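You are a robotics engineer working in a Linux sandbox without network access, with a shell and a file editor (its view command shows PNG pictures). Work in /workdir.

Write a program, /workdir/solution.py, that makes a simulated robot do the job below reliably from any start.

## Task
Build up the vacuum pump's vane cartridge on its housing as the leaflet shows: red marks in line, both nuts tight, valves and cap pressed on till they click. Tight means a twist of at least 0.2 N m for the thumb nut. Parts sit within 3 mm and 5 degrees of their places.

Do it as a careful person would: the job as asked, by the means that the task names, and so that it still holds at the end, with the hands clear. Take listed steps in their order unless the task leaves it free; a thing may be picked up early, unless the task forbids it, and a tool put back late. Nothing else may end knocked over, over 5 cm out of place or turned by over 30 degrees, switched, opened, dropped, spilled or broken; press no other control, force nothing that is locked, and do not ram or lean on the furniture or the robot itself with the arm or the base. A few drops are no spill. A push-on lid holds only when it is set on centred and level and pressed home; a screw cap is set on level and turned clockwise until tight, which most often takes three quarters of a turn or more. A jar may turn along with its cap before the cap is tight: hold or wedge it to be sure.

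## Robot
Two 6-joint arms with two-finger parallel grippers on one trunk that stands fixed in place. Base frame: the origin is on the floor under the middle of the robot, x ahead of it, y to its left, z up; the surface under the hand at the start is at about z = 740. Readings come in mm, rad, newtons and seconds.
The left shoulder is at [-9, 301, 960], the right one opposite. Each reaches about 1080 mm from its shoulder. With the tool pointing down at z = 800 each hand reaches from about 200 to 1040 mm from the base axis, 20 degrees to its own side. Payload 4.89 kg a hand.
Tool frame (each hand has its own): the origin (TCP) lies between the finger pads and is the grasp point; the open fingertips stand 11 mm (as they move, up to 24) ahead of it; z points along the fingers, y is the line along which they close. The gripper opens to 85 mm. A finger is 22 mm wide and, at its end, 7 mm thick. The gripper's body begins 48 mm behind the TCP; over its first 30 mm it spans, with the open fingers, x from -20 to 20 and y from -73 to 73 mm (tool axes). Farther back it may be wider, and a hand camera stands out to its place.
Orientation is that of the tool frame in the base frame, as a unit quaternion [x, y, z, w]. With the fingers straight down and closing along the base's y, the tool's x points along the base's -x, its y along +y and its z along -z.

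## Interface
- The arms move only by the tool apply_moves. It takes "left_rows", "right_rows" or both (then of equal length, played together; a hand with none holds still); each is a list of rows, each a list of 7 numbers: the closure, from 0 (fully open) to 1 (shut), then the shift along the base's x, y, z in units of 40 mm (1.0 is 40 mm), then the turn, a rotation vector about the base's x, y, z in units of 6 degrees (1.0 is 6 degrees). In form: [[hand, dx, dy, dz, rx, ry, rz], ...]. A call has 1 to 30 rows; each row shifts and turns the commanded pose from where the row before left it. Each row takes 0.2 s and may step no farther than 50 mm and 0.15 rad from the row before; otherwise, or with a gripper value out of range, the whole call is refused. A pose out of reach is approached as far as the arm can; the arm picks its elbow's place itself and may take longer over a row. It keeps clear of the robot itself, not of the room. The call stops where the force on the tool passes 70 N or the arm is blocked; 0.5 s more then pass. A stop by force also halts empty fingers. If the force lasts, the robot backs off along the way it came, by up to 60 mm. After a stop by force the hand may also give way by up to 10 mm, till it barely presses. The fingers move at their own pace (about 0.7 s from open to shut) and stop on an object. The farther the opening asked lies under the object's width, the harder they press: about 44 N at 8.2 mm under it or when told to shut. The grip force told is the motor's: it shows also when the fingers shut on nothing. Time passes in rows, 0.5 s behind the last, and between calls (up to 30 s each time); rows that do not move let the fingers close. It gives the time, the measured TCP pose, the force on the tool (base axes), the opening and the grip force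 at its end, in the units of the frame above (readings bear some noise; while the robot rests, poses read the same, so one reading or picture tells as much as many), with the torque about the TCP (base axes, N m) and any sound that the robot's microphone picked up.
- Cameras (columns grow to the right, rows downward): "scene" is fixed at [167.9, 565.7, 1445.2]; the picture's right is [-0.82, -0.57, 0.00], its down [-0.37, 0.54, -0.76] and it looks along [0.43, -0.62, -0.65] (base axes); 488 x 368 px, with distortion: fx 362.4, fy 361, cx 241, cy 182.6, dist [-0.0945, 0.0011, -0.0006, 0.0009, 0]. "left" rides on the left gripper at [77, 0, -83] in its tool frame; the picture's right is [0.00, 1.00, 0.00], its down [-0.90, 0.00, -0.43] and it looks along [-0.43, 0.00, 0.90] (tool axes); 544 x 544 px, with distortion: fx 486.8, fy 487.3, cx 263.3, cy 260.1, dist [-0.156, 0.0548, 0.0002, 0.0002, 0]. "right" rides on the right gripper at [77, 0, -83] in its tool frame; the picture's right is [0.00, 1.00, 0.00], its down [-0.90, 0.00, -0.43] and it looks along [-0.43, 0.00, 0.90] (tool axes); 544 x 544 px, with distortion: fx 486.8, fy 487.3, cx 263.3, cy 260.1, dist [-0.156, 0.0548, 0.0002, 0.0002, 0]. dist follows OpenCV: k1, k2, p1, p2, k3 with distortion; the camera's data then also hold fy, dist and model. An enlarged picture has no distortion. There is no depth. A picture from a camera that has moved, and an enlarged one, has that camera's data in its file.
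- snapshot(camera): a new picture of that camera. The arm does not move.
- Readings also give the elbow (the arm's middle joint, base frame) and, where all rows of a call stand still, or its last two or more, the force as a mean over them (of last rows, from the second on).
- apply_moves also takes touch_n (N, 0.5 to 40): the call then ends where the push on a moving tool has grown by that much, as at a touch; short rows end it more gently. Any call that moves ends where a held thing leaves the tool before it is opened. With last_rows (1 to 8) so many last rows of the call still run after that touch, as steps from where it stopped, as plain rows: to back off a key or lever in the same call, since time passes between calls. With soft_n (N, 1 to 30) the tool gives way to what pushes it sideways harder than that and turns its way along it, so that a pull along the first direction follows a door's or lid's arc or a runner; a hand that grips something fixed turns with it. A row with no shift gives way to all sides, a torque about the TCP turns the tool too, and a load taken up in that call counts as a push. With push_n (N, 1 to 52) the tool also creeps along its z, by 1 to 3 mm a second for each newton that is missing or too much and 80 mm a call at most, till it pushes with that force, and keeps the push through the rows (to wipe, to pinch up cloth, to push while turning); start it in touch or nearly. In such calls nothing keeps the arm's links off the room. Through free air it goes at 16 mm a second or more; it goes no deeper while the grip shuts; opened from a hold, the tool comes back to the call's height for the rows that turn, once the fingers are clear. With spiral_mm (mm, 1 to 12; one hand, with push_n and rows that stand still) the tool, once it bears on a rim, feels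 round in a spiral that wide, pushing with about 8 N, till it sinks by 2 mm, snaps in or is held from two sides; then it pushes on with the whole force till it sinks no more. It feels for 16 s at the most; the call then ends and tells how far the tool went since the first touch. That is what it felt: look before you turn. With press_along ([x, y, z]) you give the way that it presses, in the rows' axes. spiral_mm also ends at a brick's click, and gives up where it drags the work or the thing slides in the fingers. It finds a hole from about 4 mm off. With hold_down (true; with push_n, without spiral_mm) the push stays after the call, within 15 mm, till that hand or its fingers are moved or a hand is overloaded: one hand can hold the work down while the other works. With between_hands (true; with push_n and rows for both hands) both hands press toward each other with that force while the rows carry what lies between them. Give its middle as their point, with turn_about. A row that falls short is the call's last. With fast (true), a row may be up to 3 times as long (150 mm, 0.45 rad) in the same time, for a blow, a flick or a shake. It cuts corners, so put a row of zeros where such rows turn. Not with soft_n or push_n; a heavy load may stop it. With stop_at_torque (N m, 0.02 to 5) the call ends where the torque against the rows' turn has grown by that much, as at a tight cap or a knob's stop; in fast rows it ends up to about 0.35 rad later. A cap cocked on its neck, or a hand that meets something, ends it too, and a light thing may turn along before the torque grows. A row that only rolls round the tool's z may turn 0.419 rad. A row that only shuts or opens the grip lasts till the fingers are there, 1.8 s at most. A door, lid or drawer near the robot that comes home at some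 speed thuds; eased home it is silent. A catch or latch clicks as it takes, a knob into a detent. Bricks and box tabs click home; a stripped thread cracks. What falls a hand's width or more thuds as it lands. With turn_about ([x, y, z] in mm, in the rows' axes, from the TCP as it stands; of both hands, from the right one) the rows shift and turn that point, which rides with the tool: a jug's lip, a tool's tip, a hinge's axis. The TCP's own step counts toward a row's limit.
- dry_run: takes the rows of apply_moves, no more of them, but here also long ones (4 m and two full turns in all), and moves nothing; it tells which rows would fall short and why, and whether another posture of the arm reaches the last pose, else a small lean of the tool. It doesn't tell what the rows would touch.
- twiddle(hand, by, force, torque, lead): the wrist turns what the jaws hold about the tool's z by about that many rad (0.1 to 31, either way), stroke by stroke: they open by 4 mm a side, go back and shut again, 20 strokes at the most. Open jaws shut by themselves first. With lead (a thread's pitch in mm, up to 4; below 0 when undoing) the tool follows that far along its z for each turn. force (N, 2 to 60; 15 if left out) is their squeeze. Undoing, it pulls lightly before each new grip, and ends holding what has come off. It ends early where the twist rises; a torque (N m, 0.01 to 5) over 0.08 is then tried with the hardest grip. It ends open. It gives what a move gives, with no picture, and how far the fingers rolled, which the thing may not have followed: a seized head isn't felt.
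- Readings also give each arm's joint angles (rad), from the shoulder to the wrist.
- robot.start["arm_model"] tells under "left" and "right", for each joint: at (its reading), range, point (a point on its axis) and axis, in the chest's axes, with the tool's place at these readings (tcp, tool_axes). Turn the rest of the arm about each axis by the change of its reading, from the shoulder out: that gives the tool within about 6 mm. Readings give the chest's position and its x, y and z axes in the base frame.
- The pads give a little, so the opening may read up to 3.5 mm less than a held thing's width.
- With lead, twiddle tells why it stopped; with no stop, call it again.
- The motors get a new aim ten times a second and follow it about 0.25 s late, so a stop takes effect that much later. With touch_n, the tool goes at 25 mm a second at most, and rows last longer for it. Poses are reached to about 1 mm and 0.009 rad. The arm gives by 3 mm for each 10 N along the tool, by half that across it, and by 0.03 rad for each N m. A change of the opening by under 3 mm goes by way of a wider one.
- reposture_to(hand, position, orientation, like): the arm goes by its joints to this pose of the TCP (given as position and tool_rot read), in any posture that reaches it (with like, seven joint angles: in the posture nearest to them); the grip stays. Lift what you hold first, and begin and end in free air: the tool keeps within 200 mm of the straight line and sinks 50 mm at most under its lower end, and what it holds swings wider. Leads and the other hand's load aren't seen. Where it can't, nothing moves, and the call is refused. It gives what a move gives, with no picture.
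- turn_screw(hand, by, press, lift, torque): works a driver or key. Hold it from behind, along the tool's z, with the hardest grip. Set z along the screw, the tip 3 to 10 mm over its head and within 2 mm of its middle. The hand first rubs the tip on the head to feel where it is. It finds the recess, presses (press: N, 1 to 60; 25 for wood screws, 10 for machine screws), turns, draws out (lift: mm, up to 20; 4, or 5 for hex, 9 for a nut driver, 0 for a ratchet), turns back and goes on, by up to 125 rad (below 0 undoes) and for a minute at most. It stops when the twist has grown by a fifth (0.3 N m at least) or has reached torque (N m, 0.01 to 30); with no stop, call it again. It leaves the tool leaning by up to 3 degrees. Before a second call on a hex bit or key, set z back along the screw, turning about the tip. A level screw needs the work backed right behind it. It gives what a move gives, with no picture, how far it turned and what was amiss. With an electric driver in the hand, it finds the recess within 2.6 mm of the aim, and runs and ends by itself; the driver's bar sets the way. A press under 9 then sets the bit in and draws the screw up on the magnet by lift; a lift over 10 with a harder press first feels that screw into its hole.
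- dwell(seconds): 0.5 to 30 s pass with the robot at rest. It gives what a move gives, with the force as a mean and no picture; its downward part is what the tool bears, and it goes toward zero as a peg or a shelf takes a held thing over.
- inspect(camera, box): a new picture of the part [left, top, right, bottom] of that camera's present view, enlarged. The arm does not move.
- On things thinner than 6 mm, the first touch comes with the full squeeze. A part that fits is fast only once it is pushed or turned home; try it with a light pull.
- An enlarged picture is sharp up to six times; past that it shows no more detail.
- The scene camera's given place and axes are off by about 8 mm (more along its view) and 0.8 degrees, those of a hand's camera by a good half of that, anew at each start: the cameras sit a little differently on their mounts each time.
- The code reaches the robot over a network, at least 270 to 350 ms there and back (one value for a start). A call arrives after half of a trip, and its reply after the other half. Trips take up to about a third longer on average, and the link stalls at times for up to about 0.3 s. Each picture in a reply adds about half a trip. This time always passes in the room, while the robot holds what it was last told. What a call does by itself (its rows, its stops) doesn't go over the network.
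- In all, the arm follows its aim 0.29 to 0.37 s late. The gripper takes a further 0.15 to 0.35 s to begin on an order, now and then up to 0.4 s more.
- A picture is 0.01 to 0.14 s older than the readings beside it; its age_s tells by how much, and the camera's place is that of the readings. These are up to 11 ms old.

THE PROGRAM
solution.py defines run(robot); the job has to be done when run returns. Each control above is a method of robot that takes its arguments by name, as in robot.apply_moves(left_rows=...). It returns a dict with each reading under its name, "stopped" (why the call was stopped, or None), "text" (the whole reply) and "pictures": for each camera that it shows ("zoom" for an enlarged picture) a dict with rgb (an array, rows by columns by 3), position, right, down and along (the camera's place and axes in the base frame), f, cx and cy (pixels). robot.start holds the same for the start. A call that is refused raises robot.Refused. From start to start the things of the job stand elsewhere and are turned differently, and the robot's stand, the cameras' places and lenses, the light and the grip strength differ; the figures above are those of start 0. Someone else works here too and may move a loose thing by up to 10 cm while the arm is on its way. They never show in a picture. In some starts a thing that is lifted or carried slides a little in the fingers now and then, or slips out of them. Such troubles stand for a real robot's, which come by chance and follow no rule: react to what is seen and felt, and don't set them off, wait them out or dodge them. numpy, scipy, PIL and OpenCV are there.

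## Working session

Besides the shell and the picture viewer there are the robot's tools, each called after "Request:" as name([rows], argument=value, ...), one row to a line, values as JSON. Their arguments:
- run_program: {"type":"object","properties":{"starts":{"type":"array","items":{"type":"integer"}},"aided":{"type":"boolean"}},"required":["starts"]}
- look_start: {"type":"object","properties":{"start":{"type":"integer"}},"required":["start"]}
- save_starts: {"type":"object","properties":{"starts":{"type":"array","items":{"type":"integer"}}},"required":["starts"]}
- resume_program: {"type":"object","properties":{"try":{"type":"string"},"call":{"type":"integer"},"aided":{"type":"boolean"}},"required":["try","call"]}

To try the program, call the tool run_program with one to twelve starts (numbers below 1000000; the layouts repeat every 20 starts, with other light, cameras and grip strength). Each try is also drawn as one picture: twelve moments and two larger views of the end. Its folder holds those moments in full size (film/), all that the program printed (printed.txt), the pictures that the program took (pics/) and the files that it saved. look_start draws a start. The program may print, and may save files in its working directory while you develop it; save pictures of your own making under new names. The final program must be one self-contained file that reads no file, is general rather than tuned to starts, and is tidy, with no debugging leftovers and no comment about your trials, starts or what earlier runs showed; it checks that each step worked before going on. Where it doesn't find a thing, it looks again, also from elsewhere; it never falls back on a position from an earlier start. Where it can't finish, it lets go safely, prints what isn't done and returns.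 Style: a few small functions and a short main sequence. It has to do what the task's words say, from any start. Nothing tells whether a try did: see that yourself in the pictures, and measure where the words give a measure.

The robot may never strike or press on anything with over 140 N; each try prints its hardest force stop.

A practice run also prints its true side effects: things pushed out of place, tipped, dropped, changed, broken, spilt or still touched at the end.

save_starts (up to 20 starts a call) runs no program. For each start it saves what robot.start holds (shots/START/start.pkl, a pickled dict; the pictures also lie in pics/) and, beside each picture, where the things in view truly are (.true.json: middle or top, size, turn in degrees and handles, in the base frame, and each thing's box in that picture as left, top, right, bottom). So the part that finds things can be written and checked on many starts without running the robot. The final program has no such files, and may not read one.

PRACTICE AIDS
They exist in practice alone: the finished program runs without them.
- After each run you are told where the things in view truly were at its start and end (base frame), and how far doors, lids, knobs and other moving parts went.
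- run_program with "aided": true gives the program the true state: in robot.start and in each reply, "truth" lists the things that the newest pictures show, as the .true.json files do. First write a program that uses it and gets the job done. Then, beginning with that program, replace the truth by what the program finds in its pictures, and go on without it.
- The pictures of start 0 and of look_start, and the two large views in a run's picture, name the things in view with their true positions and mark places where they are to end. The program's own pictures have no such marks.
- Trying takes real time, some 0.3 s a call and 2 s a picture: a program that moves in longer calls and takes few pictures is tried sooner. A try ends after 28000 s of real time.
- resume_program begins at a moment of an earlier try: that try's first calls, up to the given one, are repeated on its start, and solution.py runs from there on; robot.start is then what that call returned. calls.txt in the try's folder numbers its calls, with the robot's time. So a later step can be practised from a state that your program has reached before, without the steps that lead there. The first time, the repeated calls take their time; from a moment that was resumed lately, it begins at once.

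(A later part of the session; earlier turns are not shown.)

```bash
cd /workdir && cat src/e_plan.py dev/debug.py dev/harness.py dev/lib.py dev/t_mock.py
```

```text
# ---------------------------------------------------------------- planning grips

BODY = np.array([(100.0, 0, -87), (-55, 0, -86), (48, 0, -190), (-48, 0, -190)])


@dataclass(eq=False)
class Step:
    """A place for a part, in the housing's frame."""
    kind: Kind
    x: float
    y: float
    z: float
    gates: tuple          # the heights at which the part meets something that guides it
    surface: float = None  # the height that the fingertips must stay over
    finish: str = ""
    period: float = None  # the turn after which the part is right again; 0 for any turn
    gap: float = 5.0      # how far the fingers open to let go

    def __post_init__(self):
        self.surface = self.z if self.surface is None else self.surface
        self.period = self.kind.period if self.period is None else self.period


def box_points(xs, ys, zs, spacing):
    """Points on the leading face and the two x faces of a box in the tool's frame."""
    x, y, z = (np.linspace(*ends, int(abs(ends[1] - ends[0]) / step) + 2)
               for ends, step in ((xs, spacing), (ys, spacing), (zs, 2 * spacing)))
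    return np.vstack([np.stack(np.meshgrid(*axes), -1).reshape(-1, 3) for axes in ((x, y, zs[:1]), (xs, y, z))])


@lru_cache(maxsize=30)
def hand_points(held, opened):
    """The room that the hand takes as its fingers go from one opening to a wider one."""
    tip, inner, outer = tip_ahead(held), held / 2, opened / 2
    spread = 65 + 12 * opened / FULL_OPENING
    finger = np.vstack([box_points((-11, 11), (inner, outer + 7), (tip, tip - 7), 3),
                        box_points((-11, 11), (inner, outer + 12.5), (tip - 6, tip - 41), 4),
                        box_points((-15, 15), (inner, outer + 33), (tip - 41, tip - 60), 4),
                        box_points((-17.5, 17.5), (min(inner, 9), spread), (tip - 63, -51), 5),
                        box_points((-20, 20), (0, spread), (-51, -106), 10)])
    barrel = [outline(r, r, r, 20)[0] + z * UP for r, z in ((38, -106), (45, -140), (48, -190))]
    return np.vstack([finger, finger * [1, -1, 1], *barrel, box_points((40, 100), (-18, 18), (-87, -125), 12),
                      box_points((-55, -30), (-18, 18), (-86, -125), 12)])


def clearances(arm, tools, points, solids):
    """How much room the hand and the forearm's end have at poses of one height, up to 6 mm."""
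    points, joints = np.array([apply(tool, points) for tool in tools]), np.array([arm.joints(tool) for tool in tools])
    room = np.full(len(tools), 6.0)
    for solid in solids:
        room = np.minimum(room, distance_from(solid, joints).min(1) - 62)
        low = points[0, :, 2] < top_of(solid) + 6 if solid.size[3] < 150 else slice(None)
        if distance_from(solid, apply(tools[0], -20 * UP)) < 150 + 3 * leaning(tools[0]):
            room = np.minimum(room, distance_from(solid, points[:, low]).min(1, initial=6.0))
    return room


def standing_out(solids, z):
    """The solids that rise over a surface which the hand is not going to pass."""
    return [solid for solid in solids if top_of(solid) > z + 1]


def in_reach(arm, tool):
    """Whether the arm gets to a pose from above, with its wrist and the hand's body off the bench."""
    lowest = min(apply(tool, BODY)[:, 2].min(), arm.joints(tool)[:, 2].min() - 62)
    return (lowest > arm.housing[2, 3] - HOUSING_HEIGHT + 10
            and arm.reaches(tool) and arm.reaches(raised(tool, max(0, 915 - tool[2, 3]))))


@dataclass(eq=False)
class Grip:
    """A way to hold a part: its pose in the tool's frame, its width, and the opening round it."""
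    kind: Kind
    pose: np.ndarray
    width: float
    opened: float
    turned: "Grip" = None  # the same grip on the part as it is set down, if it is turned on the way

    @property
    def carried(self):
        return self.turned or self

    def tool(self, place):
        return place @ inverse(self.pose)

    def points(self, gap):
        return hand_points(max(0, self.width - 2), self.width + gap)

    def fits(self, width):
        return max(1.5, self.width - 4) < width < self.width + 2

    def lift(self, depth):
        """How far over its seat the part is let go, if that lies so deep under a surface."""
        tips = apply(inverse(self.pose), [(x, 0, tip_ahead(self.width)) for x in (-11, 11)])
        return max(0.0, depth + 0.8 - tips[:, 2].min())

    def contact(self):
        """How much of the part's axis lies between the pads."""
        kind = self.kind.upright
        axis = apply(self.pose @ self.kind.turn, np.outer(np.arange(kind.neck + 1.5, kind.height - 1, 0.25), UP))
        return 0.25 * np.sum((abs(axis[:, 0]) < 11) & (abs(axis[:, 2] - tip_ahead(self.width) + 15) < 15))


def grip_of(kind, yaw, shift, gap, lean, bite):
    a, b, _, height = kind.size
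    width = 2 * (a if yaw % 180 == 90 else b) * (bite > 0)
    tips = pose(yaw=yaw) @ pose(shift, 0, max(height - bite, 1.2 + 11 * np.sin(np.radians(abs(lean)))), pitch=lean)
    return Grip(kind, inverse(tips @ DOWN @ pose(z=-tip_ahead(max(0, width - 2)))), width, width + gap)


def plain_grips(kind, exact):
    """Batches of like grips that keep a part as it rests, with their costs; exact ones stand upright."""
    a, b, r, _ = kind.size
    reach = 7 if r == b else 9 if a < 20 else 18 if exact else 36
    shifts = [0] if kind is NUT and exact else np.linspace(-reach, reach, 19 if exact else 7)
    sides_ = [range(0, 360, 15)] if r == b else [(0, 180)] if exact or a > 20 else [(0, 180), (90, 270)]
    if kind.righted and kind.size[3] > 5 and r < b:
        shifts = [0]
    leans = [0] if exact or kind.height < 6 else [0, -12, 12, -22, 22, -30, 30]
    bites = [kind.bite] if exact or kind.righted else [kind.bite, 3.0]
    styles = [(1.8 * abs(shift) / reach + 0.1 * abs(lean) + 0.25 * (13 - gap) + 2 * (bite < kind.bite),
               yaws, (shift, gap, lean, bite))
              for yaws in sides_ for shift in shifts for gap in (13, 8, 5) for lean in leans for bite in bites]
    for cost, yaws, style in sorted(styles, key=lambda style: style[0]):
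        yield cost, [grip_of(kind, yaw, *style) for yaw in yaws]


def turning_grip(kind, side, shift, gap, lean):
    """A grip that leans toward the end that is to come up, with the camera on one side or the other."""
    grip = grip_of(kind, 90 - 90 * side, side * shift, gap, side * lean, kind.bite)
    return replace(grip, turned=replace(grip, kind=kind.righted, pose=grip.pose @ kind.turn @ inverse(kind.righted.turn)))


def turning_grips(kind):
    """Batches of like grips that give a fallen part a quarter turn, with their costs."""
    styles, drop = [], 0.7 if kind.upright in (TALL_VANE, SHORT_VANE) else 7
    for lean in (35, 42, 49, 55, 61):
        grips = {shift: turning_grip(kind, 1, shift, 0, lean) for shift in np.arange(-12, kind.size[0] + 15, 0.5)}
        worths = {shift: min(grip.contact(), 8) - 0.5 * grip.turned.lift(0) + 0.01 * shift
                  for shift, grip in grips.items() if grip.contact() > 2 and grip.turned.lift(0) < drop}
        if worths:
            shift = max(worths, key=worths.get)
            styles += [(0.25 * (13 - gap) + 0.05 * abs(lean - 45) + 0.4 * (8.6 - worths[shift]), side, shift, gap, lean)
                       for side in (1, -1) for gap in (13, 8, 5)]
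    for cost, *style in sorted(styles):
        grip = turning_grip(kind, *style)
        yield cost, [replace(grip, pose=grip.pose @ pose(yaw=spin)) for spin in np.arange(0, 360, kind.period or 15)]


def best_setting(arm, grip, step, seat, solids):
    """Of the ways round that a held part may go to its seat, the roomiest: its room and pose."""
    seats = [seat @ pose(yaw=turn) for turn in np.arange(0, 360, step.period or 10)]
    tools = {k: grip.tool(raised(seat, grip.lift(step.surface - step.z))) for k, seat in enumerate(seats)}
    tools = {k: tool for k, tool in tools.items() if in_reach(arm, tool)}
    if not tools:
        return -np.inf, None
    solids = standing_out(solids, seat[2, 3] + step.surface - step.z)
    room = clearances(arm, list(tools.values()), grip.points(step.gap), solids)
    best = np.argmax(np.minimum(room, 3) - [0.004 * abs(arm.twist(tool)) for tool in tools.values()])
    return room[best], seats[list(tools)[best]]


def best_grip(arm, part, batches, solids, step, seat):
    """The roomiest grip on a part that has room at the part's next seat too."""
    best, best_worth, settings = None, -np.inf, {}
    near = standing_out(solids, part.pose[2, 3] + part.sunk)
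    for cost, grips in batches:
        if 10 - cost < best_worth + 0.5:
            break
        grips = [grip for grip in grips if in_reach(arm, grip.tool(part.pose)) and grip.lift(part.sunk) == 0]
        if not grips:
            continue
        tools = [grip.tool(part.pose) for grip in grips]
        rooms = clearances(arm, tools, grips[0].points(grips[0].opened - grips[0].width), near)
        for grip, tool, room in zip(grips, tools, rooms):
            key = tuple(np.round(grip.carried.pose[:3, 0 if step.period else 2:], 2).flat)
            if room > 1.2 and key not in settings:
                settings[key] = best_setting(arm, grip.carried, step, seat, solids)[0]
            if room > 1.2 and settings[key] > 0.2:
                worth = min(room, 5) + 2 * min(settings[key], 2.5) - cost - 0.004 * abs(arm.twist(tool))
                if worth > best_worth:
                    best, best_worth = grip, worth
    return best


def best_drag(arm, part, solids):
    """Where shut fingertips can bear on a part, and the shift that slides it into the open."""
    solids = standing_out(solids, part.pose[2, 3])
    border = surround(part, -1, 0.5)
    shifts = 45 * outline(1, 1, 1, 24)[1]
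    paths = border + shifts[:, None, None] * np.linspace(0, 1, 7)[:, None, None]
    room = np.min([distance_outside(solid.size, apply(inverse(solid.pose), paths)).min(2) for solid in solids], axis=0)
    worths = np.minimum(room[:, -1], 40) + 20 * np.minimum(room.min(1) - room[0, 0], 0)
    tips = [grip_of(part.kind, yaw, shift, 0, 0, 0).tool(part.pose) for yaw in range(0, 360, 15) for shift in (0, -7, 7)]
    tools = [tip @ pose(y=side) for tip in tips if in_reach(arm, tip) for side in (0, -4, 4)]
    tools = [tool for tool in tools if clearances(arm, [tool], hand_points(0, 0), solids)[0] > 1]
    tools = sorted(tools, key=lambda tool: apart(tool, part.pose))[:40]
    for shift in shifts[np.argsort(-worths)[:4]] if tools else ():
        rooms = np.min([clearances(arm, [nudged(tool, share * shift) for tool in tools], hand_points(0, 0), solids)
                        for share in (0, 0.5, 1)], axis=0)
        best = np.argmax(np.minimum(rooms, 3) - [0.15 * apart(tool, part.pose) for tool in tools])
        if rooms[best] > 1:
            return tools[best], shift
    return None


# ---- dev only
import pickle, time, re, traceback, sys, base64, zlib
np.set_printoptions(precision=2, suppress=True, linewidth=200)
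_N, _CALLS, _T, _SPY = [0], [0], [0.0], []
_KINDS = [SEAL, TALL_ROTOR, SHORT_ROTOR, TALL_STATOR, SHORT_STATOR, TALL_VANE, SHORT_VANE, MIDDLE_PLATE, COVER, DOWEL, COLLAR, NUT, CAP, VALVE, HOUSING, RACK]
_KINDS += [f for k in _KINDS for f in FALLEN.get(k, [])]
def _kid(kind): return next(i for i, k in enumerate(_KINDS) if k.name == kind.name and k.size == kind.size and np.allclose(k.turn, kind.turn))
def say(*words, view=None, parts=()):
    tag = ""
    if view is not None:
        _N[0] += 1; tag = f"[v{_N[0]}]"
        im = view.rgb[..., ::-1].copy()
        for p in (parts if words[0] == "search" else parts[:1]):
            e = moved(p.kind.edges, p.pose); e = e[showing(e, view.pose[:3, 3])]
            for u in view.project(e[:, 0]):
                if abs(u).max() < 2000: cv2.circle(im, (int(u[0] * 8), int(u[1] * 8)), 6, (0, 255, 0), -1, cv2.LINE_AA, 3)
        cv2.imwrite(f"v{_N[0]:03d}.jpg", im)
        pickle.dump((words[0], view.picture, view.camera.error, view.camera.scale, view.camera.offset, view.camera.wood, [(_kid(p.kind), p.pose, p.score) for p in parts], _SPY[0].truth), open(f"v{_N[0]:03d}.pkl", "wb"))
        if _SPY[0].truth and words[0] in ("check", "search"):
            tag += " T:" + str([(t["centre"], t.get("tilt")) for t in _SPY[0].truth if t["name"] == words[1]])
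    print(f"c{_CALLS[0]} {_T[0]:.0f}s", *[f"{w:.2f}" if isinstance(w, float) else w for w in words], tag, flush=True)
_view_init = View.__init__
def _init(self, picture, camera):
    _view_init(self, picture, camera); self.picture = dict(picture)
View.__init__ = _init
def _pack(x):
    if isinstance(x, Part): return ("P", _kid(x.kind), x.pose, float(x.score), x.sunk)
    if isinstance(x, Solid): return ("S", x.pose, x.size)
    if isinstance(x, Grip): return ("G", _kid(x.kind), x.pose, x.width, x.opened)
    if isinstance(x, set): return ("K", [_kid(k) for k in x])
    if isinstance(x, list): return [_pack(v) for v in x]
    return x
def _unpack(x):
    if isinstance(x, list): return [_unpack(v) for v in x]
    if isinstance(x, tuple) and isinstance(x[0], str):
        return {"P": lambda k, *r: Part(_KINDS[k], *r), "S": Solid, "G": lambda k, *r: Grip(_KINDS[k], *r), "K": lambda l: {_KINDS[k] for k in l}}[x[0]](*x[1:])
    return x
def checkpoint(job):
    state = dict(bench={k: _pack(v) for k, v in vars(job.bench).items()}, todo=len(job.todo), arm=job.arms.index(job.arm),
                 arms=[(dict(vars(a.camera), offsets=a.camera.offsets[-9:]), a.housing, a.opening, _pack(a.held), {k: (v if k != "rgb" else [0] * len(v)) for k, v in a.lens.items()}, a.base) for a in job.arms])
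    pickle.dump(state, open(f"state_{_CALLS[0]:04d}.pkl", "wb"))
    if job.todo and not job.arm.held: say("== step", len(STEPS) - len(job.todo), job.todo[0].kind.name)
def restore(job, state):
    job.bench = Bench.__new__(Bench); vars(job.bench).update({k: _unpack(v) for k, v in state["bench"].items()})
    job.todo, job.arm = STEPS[len(STEPS) - state["todo"]:], job.arms[state["arm"]]
    for a, (cam, a.housing, a.opening, held, a.lens, a.base) in zip(job.arms, state["arms"]):
        vars(a.camera).update(cam); a.held = _unpack(held)
class _Spy:
    def __init__(s, robot): s.r = robot; s.start = robot.start; s.Refused = robot.Refused; s.truth = None; _SPY.append(s)
    def __getattr__(s, name):
        def call(**a):
            _CALLS[0] += 1
            r = getattr(s.r, name)(**a)
            _T[0] = r.get("t", _T[0])
            heard = [(k, v) for k, v in r.items() if "sound" in k or "heard" in k]
            if (r.get("stopped") and "as much as was asked" not in r["stopped"]) or heard: say("  !", name, (r.get("stopped") or "")[:110], heard)
            if r.get("truth"): s.truth = r["truth"]
            return r
        return call
STATE = None
_run = run
def run(robot):
    t = time.process_time()
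    if STATE:
        robot.start["pictures"] = {"left": None, "right": None}
        def explore(job): restore(job, pickle.loads(zlib.decompress(base64.b64decode(STATE)))); resumed(job)
        Job.explore = explore
    try: _run(_Spy(robot))
    except Exception: traceback.print_exc(file=sys.stdout)
    say("cpu", time.process_time() - t)
    print("." * 1100)
def resumed(job): pass

# ---- dev only: drop parts on purpose and try to stand them up again
def _truth(name):
    return [(t["centre"], t.get("tilt")) for t in (_SPY[0].truth or []) if t["name"] == name]
def _drop(job, step, rng):
    arm = job.arm
    _, seat = best_setting(arm, arm.held, step, job.seat(arm, step), job.bench.obstacles())
    start, end = job.above(arm.tool), job.above(arm.held.tool(seat))
    rows, at = [], arm.tool
    for p in (start, job.refuge(start), job.refuge(end)):
        if not np.allclose(at, p, rtol=0, atol=[0.02, 0.02, 0.02, 3]): rows += arm.rows(at, p, 45) + [STILL]; at = p
    k = int(rng.integers(3, 7)); rows = (rows + [STILL] * 10)[:k + 4]
    g = [arm.opening] * k + [arm.held.width + 4] * 4
    arm.note(job.robot.apply_moves(**{arm.side + "_rows": [[float(v) for v in (1 - w / FULL_OPENING, *r)] for w, r in zip(g, rows)]}))
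    arm.held = None; say("DROPPED", step.kind.name, k, arm.tool[:3, 3])
def _run(robot):
    job = Job(robot); job.explore(); b = job.bench
    rng = np.random.default_rng(int(robot.start["left_position"][0] * 10))
    picks = list(rng.permutation(TESTS))
    for i in picks:
        if _T[0] > LIMIT: break
        step = STEPS[i]; checkpoint(job); say("== TEST", step.kind.name); t0 = _T[0]
        b.built = b.built[:1]
        for s in STEPS[:i]:
            if s.kind.size[0] > 40: b.add(Part(s.kind, b.housing @ pose(s.x, s.y, s.z)))
        b.bumps, b.doubts, b.upset = [], [], set()
        job.todo = [s for s in STEPS if s.kind is not step.kind] + [step] * max(1, len(b.parts_of(step.kind)))
        dropped, troubled, result = False, False, "FAILED"
        for attempt in range(9):
            try:
                if _T[0] - t0 > 420: result = "TIMEOUT"; break
                if troubled:
                    if not job.arm.held: job.arm.set_fingers(max(job.arm.opening, job.arm.width + 5))
                    job.arm.move(job.above(job.arm.tool))
                    if job.arm.held: job.set_aside()
                troubled = False
                if dropped:
                    job.locate(step.kind)
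                    mine = [p for p in b.parts_of(step.kind) if not any(overlap(p, o) for o in others)]
                    if not mine: result = "NOTFOUND"; break
                    for p in b.parts_of(step.kind): p.score = min(p.score, 0.5) if p not in mine else max(p.score, 0.9)
                _pick = Job.pick
                class Ready(Exception): pass
                def pick(self, part, grip):
                    if dropped and grip.carried.kind is step.kind and not grip.turned and self.plan(part, step)[2] is step:
                        self.arm.opening = grip.opened; tool = grip.tool(part.pose)
                        place = self.look_closely(part, raised(tool, part.kind.bite + 21)); b.parts.append(replace(part, pose=place)); raise Ready()
                    _pick(self, part, grip)
                Job.pick = pick
                try: goal = job.fetch(step)
                except Ready: result = "OK"; break
                finally: Job.pick = _pick
                if goal is step and not dropped:
                    others = list(b.parts_of(step.kind)); _drop(job, step, rng); dropped = troubled = True
                elif goal is step: say("could go in directly"); result = "OK?"; job.set_aside(); break
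                elif goal: job.put(goal)
            except Trouble as trouble:
                print(trouble); troubled = True
            except Missing as trouble:
                result = "MISSING"; break
            except Exception:
                traceback.print_exc(file=sys.stdout); result = "CRASH"; break
        try:
            if job.arm.held: job.set_aside()
            job.arm.move(job.above(job.arm.tool)); job.arm.snapshot()
        except Trouble as trouble: print(trouble)
        say("RESULT", step.kind.name, result, int(_T[0] - t0), _truth(step.kind.name))
    job.withdraw()
TESTS, LIMIT = [0, 1, 6, 2, 5, 3, 3, 8, 8, 11, 11, 13, 15, 17, 18], 900
import glob,pickle,json,sys,time
sys.path.insert(0,'/workdir/dev')
from mont import mont
for _f in sorted(glob.glob('/workdir/src/*.py'))+['/workdir/dev/debug.py']: exec(compile(open(_f).read(),_f,'exec'))
def say(*a,**k): pass
def draw(view,parts,label=True):
    im=view.rgb[...,::-1].copy()
    for p in parts:
        e=moved(p.kind.edges,p.pose); e=e[showing(e,view.pose[:3,3])]
        for u in view.project(e[:,0]):
            if abs(u).max()<3000: cv2.circle(im,(int(u[0]*8),int(u[1]*8)),4,(0,255,0),-1,cv2.LINE_AA,3)
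        u=view.project(p.pose[:3,3])
        if label and abs(u).max()<3000: cv2.putText(im,f'{p.kind.name[:9]} {p.score:.2f}',(int(u[0])+8,int(u[1])-8),0,.4,(0,0,255),1)
    return im
def survey_log(d):
    L=pickle.load(open(d+'/log.pkl','rb')); C={'left':Camera(),'right':Camera()}
    for p in L: p['v']=C[p['h']].view(p,p['tool'][0])
    T={(t['name'],*t['centre']):t for p in L if p.get('truth') for t in p['truth']}
    return L,C,list(T.values())
def calibrated_log(d,close=False):
    L,C,T=survey_log(d); c=pickle.load(open('/workdir/dev/cal.pkl','rb'))[d]
    for h in C: C[h].error,C[h].scale=c[h][:2]
    if close: return [p['v'] for p in L if p['tag']!='survey']
    return [p['v'] for p in L if p['tag']=='survey'],T,c['H']
KINDS={k.name:k for k in _KINDS if not k.righted}
def loadv(f):
    label,pic,err,scale,off,wood,parts=pickle.load(open(f,'rb'))[:7]
    c=Camera(); c.error,c.scale,c.offset,c.wood=err,scale,off,wood
    return label,View(pic,c),[Part(KINDS[n] if isinstance(n,str) else _KINDS[n],p,s) for n,p,s in parts]
class FakeRobot:
    class Refused(Exception): pass
    def __init__(s,k=0): s.start=pickle.load(open(f'/workdir/shots/{k}/start.pkl','rb'))
def load_job(f):
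    j=Job(FakeRobot()); restore(j,pickle.load(open(f,'rb'))); return j
def loadpic(f):
    p=json.load(open(f[:-4]+'.json')); p['rgb']=cv2.imread(f)[...,::-1].copy(); return p
def replay_views(d):
    fs=[f for f in sorted(glob.glob(d+'/pics/*.png')) if not f.split('/')[-1].startswith('000')][:23]
    C=[Camera(),Camera()]
    return [View(loadpic(f),C[i>=13]) for i,f in enumerate(fs)]
def truth_of(k):
    import os
    T={}
    for f in glob.glob(f'/workdir/shots/{k%20}/pics/*.true.json'):
        j=json.load(open(f))
        for t in (j if isinstance(j,list) else j.get('things',[])): T[(t['name'],*t['centre'])]=t
    return list(T.values())
exec(open('/workdir/dev/lib.py').read())
def say(*a,view=None,parts=None):
    if VERB: print(f'{R.t:.0f}s',*a)
VERB=len(sys.argv)>2
class Mock(FakeRobot):
    def __init__(s,k):
        super().__init__(k); s.t=0; s.n=0; s.T={}; s.w={'left':85.3,'right':85.3}; s.obj=0
        for h in s.w:
            s.T[h]=pose(*s.start[h+'_position']); s.T[h][:3,:3]=Rotation.from_quat(s.start[h+'_tool_rot']).as_matrix()
    def rep(s,text='',stopped=None):
        r={'text':text,'stopped':stopped,'t':s.t}; s.n+=1
        for h in s.w: r[h+'_position']=s.T[h][:3,3].copy(); r[h+'_tool_rot']=Rotation.from_matrix(s.T[h][:3,:3]).as_quat(); r[h+'_width']=s.w[h]
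        return r
    def apply_moves(s,left_rows=None,right_rows=None,**o):
        h='left' if left_rows else 'right'; rows=left_rows or right_rows
        assert 0<len(rows)<=30
        for r in rows:
            assert np.linalg.norm(r[1:4])*40<=50.01 and np.radians(np.linalg.norm(r[4:])*6)<=.15 and 0<=r[0]<=1,r
            s.T[h]=nudged(s.T[h],np.array(r[1:4])*40,np.array(r[4:])*6)
            w=85.3*(1-r[0]); s.w[h]=max(w,s.obj-1) 
            if w>s.obj>0 and s.closed: s.obj=0
            s.closed=w<s.obj
            s.t+=max(.2,np.linalg.norm(r[1:4])*40/25*('touch_n' in o))
        s.t+=.95
        return s.rep('snap' if o.get('touch_n',0)>20 else '')
    def pic(s,h):
        c=s.T[h]@MOUNT; s.t+=.6
        return dict(rgb=np.zeros((544,544,3),np.uint8),f=486.,cx=272.,cy=272.,position=c[:3,3],right=c[:3,0],down=c[:3,1],along=c[:3,2])
    def snapshot(s,camera): return {'pictures':{camera:s.pic(camera)}}
    def inspect(s,camera,box): assert box[0]>=0 and box[2]<=544; return {'pictures':{'zoom':s.pic(camera)}}
    def twiddle(s,hand,**k): s.t+=50; s.obj=0; s.w[hand]=33; return s.rep('','the twist at the wrist rose to the torque asked for')
k=sys.argv[1]; d=glob.glob(f'runs/00[78]_start{k}')[0]
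V,T,H=calibrated_log(d); R=Mock(k); R.closed=False
j=Job(R); j.bench=b=Bench(H,V)
for a in j.arms: a.housing=H
for v in V: b.observe(v,j.wanted())
for v in calibrated_log(d,True): b.search_top(v,b.flange,[SHORT_VANE])
shows_colour=lambda *a:True; identify=lambda v,f,g:Part(f[0],g,.8)
Bench.observe=Bench.search_top=Bench.watch_rotor=lambda *a:None
refind=lambda v,k,g,*a:Part(k,g,.8); fit=lambda v,k,g,*a:Part(k,g,.8); find_over=lambda v,k,g,*a:Part(k,g,.8)
_pick=Job.pick
def pick(s,part,grip): R.obj=grip.width; R.closed=False; _pick(s,part,grip)
Job.pick=pick
t0=time.time()
for st in STEPS:
    t=R.t;n=R.n;c=time.time(); j.complete(j.todo[0]); j.todo.pop(0); print(st.kind.name,j.arm.side,f'{R.t-t:.0f}s',R.n-n,f'cpu {time.time()-c:.1f}')
j.withdraw(); print(R.t,R.n)
```

```bash
cd /workdir && cat src/f_job.py
```

```text
# ---------------------------------------------------------------- the job

STEPS = [
    Step(SEAL, 0, 0, -9, (SHAFT_TOP, 0), 0),
    Step(TALL_ROTOR, 0, 0, 0, (SHAFT_TOP,)),
    Step(TALL_STATOR, 0, 0, 0, (STUD_TOP,)),
    *[Step(TALL_VANE, x, 0, 0, (24,), 24) for x in (-14.4, 14.4)],
    Step(MIDDLE_PLATE, 0, 0, 24, (STUD_TOP,)),
    Step(SHORT_ROTOR, 0, 0, 34, (SHAFT_TOP,)),
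    Step(SHORT_STATOR, 0, 0, 34, (STUD_TOP,)),
    *[Step(SHORT_VANE, x, 0, 34, (50,), 50) for x in (-14.4, 14.4)],
    Step(COVER, 0, 0, 50, (STUD_TOP,)),
    *[Step(DOWEL, x, y, -11.8, (62,), 62) for x, y in DOWEL_HOLES],
    *[Step(COLLAR, x, y, 62, (STUD_TOP,)) for x, y in STUDS],
    *[Step(NUT, x, y, 72, (STUD_TOP,), finish="screw") for x, y in STUDS],
    Step(CAP, 0, 0, 62, (67,), finish="click"),
    *[Step(VALVE, x, y, 62, (68.3,), finish="click") for x, y in NIPPLES],
]

SURVEY = {"right": [(450, -170, 0, 10), (450, -370, -10, 10), (450, -370, -65, 0), (600, -370, -45, 0),
                    (730, -340, -15, 0), (610, -220, 0, 10), (760, -170, 0, 10), (760, -20, 0, 10)],
          "left": [(450, 250, 0, 10), (450, 40, 0, 10), (600, 90, 0, 10), (600, 280, 0, 10), (730, 210, 10, 0)]}
BENCH_HEIGHT = 740.0
ATTEMPTS = 12
SEATED = 2.2       # how far over its seat a part may seem to be when it is home
THREAD = 6.0       # how far over its seat a nut meets the thread
NUT_TORQUE, TIGHT = 0.35, 0.27  # N m: the twist asked for, and the least that is accepted


def survey_poses(arm, offset):
    return [pose(x - offset, y, 1080 - offset, yaw, pitch) @ DOWN for x, y, yaw, pitch in SURVEY[arm.side]]


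class Job:
    def __init__(self, robot):
        self.robot, self.arms = robot, [Arm(robot, "right"), Arm(robot, "left")]
        self.bench, self.arm, self.todo = None, self.arms[1], list(STEPS)

    # ---- getting about

    def use(self, arm):
        """Send the other arm to its rest before this one works."""
        if self.arm is not arm:
            self.travel(self.arm.rest)
        self.arm = arm

    def above(self, tool):
        """The pose over this one at which the hand and its load clear the studs."""
        hang = max(25, np.linalg.norm(self.arm.held.pose[:3, 3])) if self.arm.held else 25
        return raised(tool, max(0, self.bench.housing[2, 3] + STUD_TOP + 14 + hang - tool[2, 3]))

    def refuge(self, tool):
        """The nearest upright pose at which the hand may turn, clear of the leaflet and the wall."""
        x, y, z = tool[:3, 3]
        x, y = min(x, self.bench.housing[0, 3] + 40 + 0.5 * (z - 900)), max(y, self.bench.walls[1].pose[1, 3] + 320)
        return pose(x, y, z, self.arm.twist(tool) - self.arm.twist(pose(x, y, z) @ DOWN)) @ DOWN

    def travel(self, goal):
        arm = self.arm
        if self.bench is None:
            return arm.move(goal)
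        start, end = self.above(arm.tool), self.above(goal)
        if apart(start, end) < 15 and np.linalg.norm(turn_between(start, end)) < 10:
            return arm.move(goal)
        return arm.move(start, self.refuge(start), self.refuge(end), end, goal)

    def look_from(self, arm, tool):
        self.use(arm)
        arm.opening = FULL_OPENING
        self.travel(tool)
        return arm.snapshot()

    # ---- finding things

    def calibrate(self, guess):
        """Look at the housing from several sides, to learn its pose and the camera's mount."""
        arm, point, views = self.arm, guess[:3, 3], []
        ahead = -arm.twist(pose(*point) @ DOWN)
        level = [pose(*point + 130 * UP, ahead + turn) @ DOWN for turn in (-80, 80)]
        for tool in (aimed(point, 250, ahead, 12), level[0], aimed(point, 250, ahead, -20, 55),
                     aimed(point, 250, ahead, -20, -55), level[1]):
            arm.move(tool)
            views.append(arm.close_up(point + 10 * UP, 85))
        found = calibrate(views, guess)
        say(arm.side, "housing", found.pose[:3, 3], heading(found.pose), found.score)
        if found.score < 0.5:
            raise Trouble(f"the {arm.side} camera does not make out the housing")
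        arm.housing = found.pose
        return views

    def map_bench(self, offset):
        right, left = self.arms
        views = [self.look_from(right, tool) for tool in survey_poses(right, offset)]
        found = strongest([part for view in views for part in housings(view, BENCH_HEIGHT)])
        if not found:
            raise Trouble("the housing is not in sight")
        close = self.calibrate(found[0].pose)
        views += [self.look_from(left, tool) for tool in survey_poses(left, offset)]
        close += self.calibrate(right.housing)
        self.bench = Bench(right.housing, views)
        for view in views + close:
            self.bench.observe(view, self.wanted())
        for view in close:
            if self.lacks(SHORT_VANE):
                self.bench.search_top(view, self.bench.flange, [SHORT_VANE])
        say("parts", [(p.kind.name, int(p.pose[0, 3]), int(p.pose[1, 3]), round(float(p.score), 2)) for p in self.bench.parts])

    def explore(self):
        """Map the bench; where that fails, once more from other places."""
        try:
            self.map_bench(0)
        except Trouble as trouble:
            print(f"{trouble}; looking again")
            self.map_bench(40)

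    def wanted(self):
        return [step.kind for step in self.todo]

    def lookouts(self, kind):
        """Arms and poses to look from: round the hand, at unknown things, round the housing, everywhere."""
        unknown = [thing.pose for thing in self.bench.clutter if thing.pose[1, 3] < 340
                   and abs(max(thing.size[:2]) - max(kind.size[0], kind.height / 2)) < 12]
        spots = [(self.arm.tool, (0,)), *[(spot, (0,)) for spot in unknown], (self.bench.housing, (0, 80, -80))]
        for spot, yaws in spots:
            arm = self.arms[int(spot[1, 3] > 100)]
            self.use(arm)
            yield from ((arm, self.refuge(aimed([*spot[:2, 3], self.bench.z], 320, yaw))) for yaw in yaws)
        for offset in (0, 40):
            for arm in sorted(self.arms, key=lambda arm: arm is not self.arm):
                yield from ((arm, tool) for tool in survey_poses(arm, offset))

    def search(self, view, kind):
        """Go over a picture for a kind in any posture, enlarging the fixtures and what is unknown."""
        arm, bench = self.arm, self.bench
        bench.upset.add(kind)
        bench.observe(view, self.wanted())
        say("search", kind.name, [(p.kind.size, p.pose[:3, 3].round(), round(float(p.score), 2)) for p in bench.parts_of(kind)], view=view, parts=bench.parts)
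        for thing in [*bench.clutter, bench.flange, bench.rack]:
            if self.lacks(kind) and bench.in_view(view, thing):
                close = arm.close_up(apply(thing.pose, 10 * UP), max(thing.size[:2]) + 35)
                bench.observe(close, self.wanted())
                for support in {bench.flange: (bench.flange, bench.top()), bench.rack: (bench.rack,)}.get(thing, ()):
                    bench.search_top(close, support, [kind, *FALLEN.get(kind, [])])
                say("search", kind.name, [(p.kind.size, p.pose[:3, 3].round(), round(float(p.score), 2)) for p in bench.parts_of(kind)], view=close, parts=bench.parts)

    def lacks(self, kind):
        return len(self.bench.parts_of(kind)) < self.wanted().count(kind)

    def locate(self, kind):
        """The next part of a kind to take; if too few are known, they are searched for first."""
        bench, lookouts = self.bench, self.lookouts(kind)
        while self.lacks(kind) and (lookout := next(lookouts, None)):
            self.search(self.look_from(*lookout), kind)
        if not bench.parts_of(kind):
            raise Missing(f"no {kind.name} can be found")
        return max(bench.parts_of(kind), key=lambda part: part.score + overlap(part, bench.top()))

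    # ---- planning

    def seat(self, arm, step):
        """A step's pose as an arm sees it; the vanes go where their rotor's slots are."""
        frame = self.bench.rotor if step.kind in (TALL_VANE, SHORT_VANE) and step.gates else np.eye(4)
        return arm.housing @ frame @ pose(step.x, step.y, step.z)

    def asides(self, kind, part=None):
        """Places in the open where a part can be set down, to be gripped anew."""
        bench = self.bench
        if kind is DOWEL:
            spots = [apply(inverse(bench.housing), pin.pose[:3, 3]) for pin in bench.pins()
                     if not any(overlap(pin, other) for other in bench.parts)]
            return [Step(kind, x, y, z, (z + SLEEVE_DEPTH,), z + SLEEVE_DEPTH) for x, y, z in spots]
        return [Step(kind, x, y, -HOUSING_HEIGHT, (), period=180 * bool(kind.righted), gap=12)
                for x, y in bench.free_spots(kind, part)]

    def plan(self, part, step):
        """An arm, a grip and where it takes the part: to its place if possible, else a stage nearer."""
        kind, solids = part.kind, self.bench.obstacles(but=part)
        arms = sorted(self.arms, key=lambda arm: np.linalg.norm(part.pose[:3, 3] - arm.base) + 130 * (arm.side == "left"))
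        ways = [(partial(plain_grips, kind, True), [step])] if kind is step.kind else \
            [(partial(turning_grips, kind), [step] * (step.kind is DOWEL) + self.asides(kind.righted, part))]
        for batches, goals in ways + [(partial(plain_grips, kind, False), self.asides(kind, part))]:
            for goal, arm in product(goals, arms):
                if grip := best_grip(arm, part, batches(), solids, goal, self.seat(arm, goal)):
                    return arm, grip, goal
        return min(arms, key=lambda arm: not in_reach(arm, raised(pose(*part.pose[:3, 3]) @ DOWN, 40))), None, None

    # ---- taking a part

    def fetch(self, step):
        """Take up a part for a step; gives where it is to go, or None if it had to be freed first."""
        part = self.locate(step.kind)
        arm, grip, goal = self.plan(part, step)
        hover = grip.tool(part.pose) if grip and leaning(grip.pose) < 5 else aimed(part.pose[:3, 3], 230, 0)
        self.use(arm)
        view = self.look_from(arm, self.above(hover) if grip and leaning(grip.pose) < 5 else self.refuge(self.above(hover)))
        self.bench.observe(view, self.wanted())
        if step.kind in self.bench.upset:
            self.bench.observe(arm.close_up(apply(part.pose, 5 * UP), part.size[0] + 35), self.wanted())
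        parts = sorted(self.bench.parts_of(step.kind), key=lambda other: apart(other.pose, part.pose))
        if not parts:
            raise Trouble(f"the {step.kind.name} is no longer there")
        arm, grip, goal = self.plan(parts[0], step)
        say("plan", parts[0].kind.size, parts[0].pose[:3, 3], heading(parts[0].pose), arm.side, grip and ("turn" if grip.turned else "plain"), "direct" if goal is step else goal and (goal.x, goal.y))
        self.use(arm)
        if grip:
            self.pick(parts[0], grip)
        else:
            self.drag(parts[0])
        return goal

    def look_closely(self, part, *tools):
        """A part's exact pose, seen from a given pose or a better one; it is struck from the map."""
        arm, kind = self.arm, part.kind
        guess = raised(part.pose, arm.housing[2, 3] - self.bench.housing[2, 3])
        others = [self.refuge(self.above(aimed(guess[:3, 3], 230, yaw))) for yaw in (0, 45, -45, 90, -90, 130, -130)]
        tool = max([*tools, *filter(arm.reaches, others)], key=lambda tool: min(0.7, self.bench.visible(part, tool)))
        if any(tool is other for other in others):
            arm.opening = FULL_OPENING
        self.travel(tool)
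        view = arm.close_up(apply(guess, max(0.7 * kind.height, kind.height - 12) * UP), kind.size[0] + 16)
        seen = refind(view, kind.above(max(part.sunk - 1, kind.height - 36)), guess, 4, 6 if kind.period else 0)
        say("look", kind.name, kind.size[3], arm.side, part.pose[:3, 3], seen.pose[:3, 3] - guess[:3, 3], seen.score, view=view, parts=[seen])
        self.bench.parts.remove(part)
        for family in FAMILIES[:2]:
            if kind in family:
                rival = identify(view, sorted(family, key=lambda other: other is not kind), seen.pose)
                if rival.score > max(0.5, seen.score + 0.1):
                    self.bench.keep([rival])
                    raise Trouble(f"the {kind.name} is not as it seemed to be")
        if seen.score < 0.42:
            self.bench.doubts.append(part)
            raise Trouble(f"the {kind.name} is not where it seemed to be")
        return seen.pose

    def pick(self, part, grip):
        arm, kind = self.arm, part.kind
        tool = grip.tool(part.pose)
        clear = part.pose[2, 3] + kind.height + 3 - apply(tool, [(x, 0, 24) for x in (-11, 11)])[:, 2].min()
        arm.opening = grip.opened
        place = self.look_closely(part, raised(tool, clear + 18))
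        tool, pads = grip.tool(place), 20 * UP
        if arm.opening != grip.opened:
            arm.opening = grip.opened
            self.travel(raised(tool, clear + 18))
        solids = standing_out(self.bench.obstacles(but=part), part.pose[2, 3] + part.sunk)
        room = min(clearances(arm, [tool], grip.points(grip.opened - grip.width), solids)[0], (grip.opened - grip.width) / 2)
        arm.settle(raised(tool, clear), pads, np.clip(room - 2, 0.7, 20))
        arm.move(raised(tool, -2 * (kind.height < 6)), pace=4, touch_n=5)
        if arm.tool[2, 3] - tool[2, 3] > 2.5:
            self.bench.parts.append(part)
            self.bench.bumps += [post(pose(*apply(arm.tool, (0, side * (grip.opened / 2 + 3), 24))), 0, 0, 3, 0) for side in (-1, 1)]
            raise Trouble(f"the fingers met something beside the {kind.name}")
        if kind.height > 6:
            arm.settle(tool, pads, 0.8 if abs(grip.pose[0, 3]) > 2 or kind.bite < 7 else 1.6)
        slip = apply(inverse(arm.tool) @ tool, pads) - pads
        arm.set_fingers(grip.width - 10)
        say("gripped", arm.width, "room", room, "grip", grip.pose[:3, 3], round(leaning(grip.pose)), grip.opened, "slip", slip)
        if not grip.fits(arm.width):
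            raise Trouble(f"the fingers missed the {kind.name}")
        arm.held = replace(grip.carried, pose=nudged(grip.carried.pose, slip * [1, 0, 1]))

    def drag(self, part):
        """Slide a part that is too hemmed in to grip out into the open."""
        arm = self.arm
        way = best_drag(arm, part, self.bench.obstacles(but=part))
        if way is None:
            self.bench.parts.remove(part)
            self.bench.doubts.append(part)
            raise Trouble(f"there is no room to take the {part.kind.name}")
        tool, shift = way
        say("drag", part.kind.name, part.pose[:3, 3], tool[:3, 3], shift)
        tool = nudged(tool, self.look_closely(part)[:3, 3] - part.pose[:3, 3])
        arm.opening = 0.0
        self.travel(raised(tool, 30))
        arm.settle(raised(tool, 16), 20 * UP, 0.8)
        arm.lower(tool[2, 3] - 3, 3)
        arm.move(nudged(arm.tool, shift), pace=3, push_n=6)
        say("dragged", arm.tool[:3, 3] - tool[:3, 3])
        arm.move(self.above(arm.tool))

    # ---- setting a part on

    def measure_grip(self):
        """See how the part sits in the fingers, for it may have slid."""
        arm, grip = self.arm, self.arm.held
        kind, swing = grip.kind, 2.0 if grip.kind is DOWEL else 0.5
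        view = arm.close_up(apply(arm.tool @ grip.pose, kind.height / 2 * UP), max(kind.size[0], kind.height / 2.5) + 14)
        expected, pads = view.tool @ grip.pose, apply(inverse(grip.pose), 20 * UP)
        steady = fit([view], kind, expected, (0.4, 0.3, 0.3, swing / 2, swing, 0.4), 1.5 * swing + 0.5, view.tool, pads)
        slid = max((fit([view], kind, raised(expected, -depth), (1, 0.3, 2, swing / 2, 2, 0.5), swing + 1, view.tool, pads)
                    for depth in (2, 4, 6, 8)), key=lambda part: part.score)
        seen = slid if slid.score > max(0.5, steady.score + 0.12) else steady
        say("in hand", arm.width, *[w for p in (steady, slid) for w in ((inverse(view.tool) @ p.pose)[:3, 3] - grip.pose[:3, 3], turn_between(grip.pose, inverse(view.tool) @ p.pose), p.score)], "SLID" * int(seen is slid), view=view, parts=[seen, Part(kind, expected)])
        if seen is slid or (kind is DOWEL and seen.score > 0.4):
            arm.held = replace(grip, pose=inverse(view.tool) @ seen.pose)

    def bring(self, step):
        """Carry the held part over its seat and line it up with what guides it; gives the seat."""
        arm = self.arm
        _, seat = best_setting(arm, arm.held, step, self.seat(arm, step), self.bench.obstacles())
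        if seat is None:
            raise Trouble(f"the place for the {step.kind.name} is out of reach")
        self.travel(self.above(arm.held.tool(seat)))
        self.measure_grip()
        if not step.gates:
            arm.move(arm.held.tool(raised(seat, 32)))
        for gate in step.gates:
            tool = arm.held.tool(raised(seat, gate + 3 - step.z))
            arm.move(tool, pace=5, touch_n=6)
            if arm.tool[2, 3] - tool[2, 3] > 3:
                say("stopped before gate", arm.tool[2, 3] - tool[2, 3])
                break
            arm.settle(tool, arm.held.pose[:3, 3], 0.65)
            say("off by", apply(arm.tool, arm.held.pose[:3, 3]) - apply(tool, arm.held.pose[:3, 3]), turn_between(tool, arm.tool))
        return seat

    def sink(self, step, seat):
        """Lower the held part, and wiggle it where it catches; gives how far it stays short."""
        arm = self.arm
        goal = arm.held.tool(raised(seat, arm.held.lift(step.surface - step.z) + THREAD * (step.finish == "screw")))
        arm.lower(goal[2, 3] - 2, 6)
        say("lowered", arm.tool[2, 3] - goal[2, 3])
        for radius, twist in ((1.6, 0), (2.4, 0.8), (3.2, 0.8)):
            if arm.tool[2, 3] - goal[2, 3] > SEATED and step.gates:
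                arm.wiggle(goal[:2, 3], radius, twist * bool(step.kind.period))
                say("wiggled", arm.tool[:3, 3] - goal[:3, 3], turn_between(goal, arm.tool))
        return arm.tool[2, 3] - goal[2, 3]

    def press(self, clicks):
        """Press the held part till it has clicked."""
        arm = self.arm
        for force in (22, 34, 46):
            if arm.clicks == clicks:
                arm.move(raised(arm.tool, -force / 3 - 3), pace=2, touch_n=force)
                say("pressed", force, arm.tool[2, 3], arm.clicks - clicks)
        return arm.clicks > clicks

    def screw(self):
        """Turn the held nut down till it is tight."""
        arm = self.arm
        for _ in range(4):
            reply = arm.note(self.robot.twiddle(hand=arm.side, by=31, force=15, torque=NUT_TORQUE, lead=1.0))
            arm.held, arm.opening = None, arm.width
            say("twiddled", arm.tool[2, 3], reply["stopped"], reply.get("fingers rolled"))
            if reply["stopped"]:
                slipped_at = re.search(r"about ([\d.]+) N m", reply["stopped"])
                return float(slipped_at[1]) > TIGHT if slipped_at else "rose to the torque" in reply["stopped"]
        return False

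    def tamp(self, seat):
        """Press the seal flush with the fingertips, as it may have cocked on its pocket's rim."""
        arm = self.arm
        arm.move(raised(arm.tool, 10))
        arm.set_fingers(16)
        flush = arm.housing[2, 3] + tip_ahead(16)
        arm.lower(flush - 2, 8)
        say("tamped", arm.tool[2, 3] - flush)
        if arm.tool[2, 3] > flush + 1.8:
            arm.wiggle(seat[:2, 3], 1.2, 0)
            say("wiggled", arm.tool[2, 3] - flush)

    def put(self, step):
        """Set the held part at a place and let go; tells whether it was felt to be home."""
        arm, clicks, entry = self.arm, self.arm.clicks, max(step.gates, default=step.z + 8)
        margin = 15 if step.kind is DOWEL else 3

        def caught():
            part = arm.tool @ arm.held.pose
            return apart(part, self.seat(arm, step)) < 4 and part[2, 3] - arm.housing[2, 3] < entry - margin

        for _ in range(3):
            seat = arm.tool @ arm.held.pose if caught() else self.bring(step)
            home = self.sink(step, raised(seat, self.seat(arm, step)[2, 3] - seat[2, 3])) < SEATED
            if home or (caught() and not step.finish):
                break
            arm.move(self.above(arm.tool))
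        else:
            raise Trouble(f"the {step.kind.name} will not go into its place")
        if step.finish:
            home = self.screw() if step.finish == "screw" else self.press(clicks)
        if arm.held:
            arm.set_fingers(arm.held.width + step.gap)
        if step is STEPS[0]:
            self.tamp(seat)
        arm.move(self.above(arm.tool))
        if step not in self.todo:
            place = raised(seat, self.bench.housing[2, 3] + step.z - seat[2, 3])
            self.bench.parts.append(Part(step.kind, place, 1.0, step.surface - step.z))
        return home

    # ---- checking

    def check(self, step, felt):
        """Look at a step's place; a part that is there but not home goes back on the map."""
        arm, bench, seat = self.arm, self.bench, self.seat(self.arm, step)
        arm.opening = FULL_OPENING
        self.travel(self.above(aimed(apply(arm.housing, 40 * UP), 190, 0, -6)))
        view = arm.close_up(apply(arm.housing, (step.z + min(step.kind.height, 74)) * UP), 62)
        seen = find_over(view, step.kind, seat, max(step.gates) - step.z + 2)
        height = seen.pose[2, 3] - seat[2, 3]
        say("check", step.kind.name, felt, (inverse(seat) @ seen.pose)[:3, 3], turn_between(seat, seen.pose)[2], seen.score, view=view, parts=[seen, Part(seen.kind, seat)])
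        there = seen.score > 0.5 and height > -SEATED and shows_colour(view, seen)
        proud = there and height > SEATED + 0.6
        if not proud and (shows_colour(view, Part(step.kind, seat)) if felt else there and not step.finish):
            bench.add(Part(step.kind, bench.housing @ inverse(arm.housing) @ seat))
            bench.watch_rotor(view, arm.housing)
            say("rotor", bench.rotor[:2, 3], heading(bench.rotor))
            return True
        if there:
            place = bench.housing @ inverse(arm.housing) @ seen.pose
            bench.parts.append(Part(step.kind, place, 1.0, max(0, step.surface - step.z - height)))
        return False

    def recover(self, step):
        """Get the hand clear and empty; tells whether the part has come to its place after all."""
        arm = self.arm
        say("recover", arm.tool[:3, 3], arm.width)
        if not arm.held:
            arm.set_fingers(max(arm.opening, arm.width + 5))
        arm.move(self.above(arm.tool))
        if arm.held:
            self.set_aside()
            return False
        return apart(arm.tool, self.bench.housing) < 70 and self.check(step, False)

    def set_aside(self):
        arm, solids = self.arm, self.bench.obstacles()
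        goals = self.asides(arm.held.kind)
        if not goals:
            raise Trouble(f"there is no place to set down the {arm.held.kind.name}")
        self.put(max(goals, key=lambda goal: min(3, best_setting(arm, arm.held, goal, self.seat(arm, goal), solids)[0])))

    def complete(self, step):
        """Do one step, with as many fresh tries as it takes, within reason."""
        troubled, self.bench.bumps, self.bench.doubts = False, [], []
        for _ in range(ATTEMPTS):
            try:
                if troubled and self.recover(step):
                    return
                troubled, goal = False, self.fetch(step)
                if goal is step and self.check(step, self.put(step)):
                    return
                if goal not in (step, None):
                    self.put(goal)
            except Trouble as trouble:
                print(trouble)
                troubled = True
        raise Trouble(f"the {step.kind.name} could not be set in its place")

    def withdraw(self):
        """Set down whatever is still held and take the hand away."""
        with suppress(Trouble, self.robot.Refused):
            if self.arm.held:
                self.set_aside()
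        with suppress(Trouble, self.robot.Refused):
            self.travel(self.arm.rest)


def run(robot):
    job = Job(robot)
    try:
        job.explore()
        while job.todo:
            checkpoint(job)
            job.complete(job.todo[0])
            job.todo.pop(0)
    except (Trouble, Missing, robot.Refused) as reason:
        print(f"Stopped, as {reason}. Not done: {', '.join(kind.name for kind in job.wanted())}.")
    job.withdraw()
```

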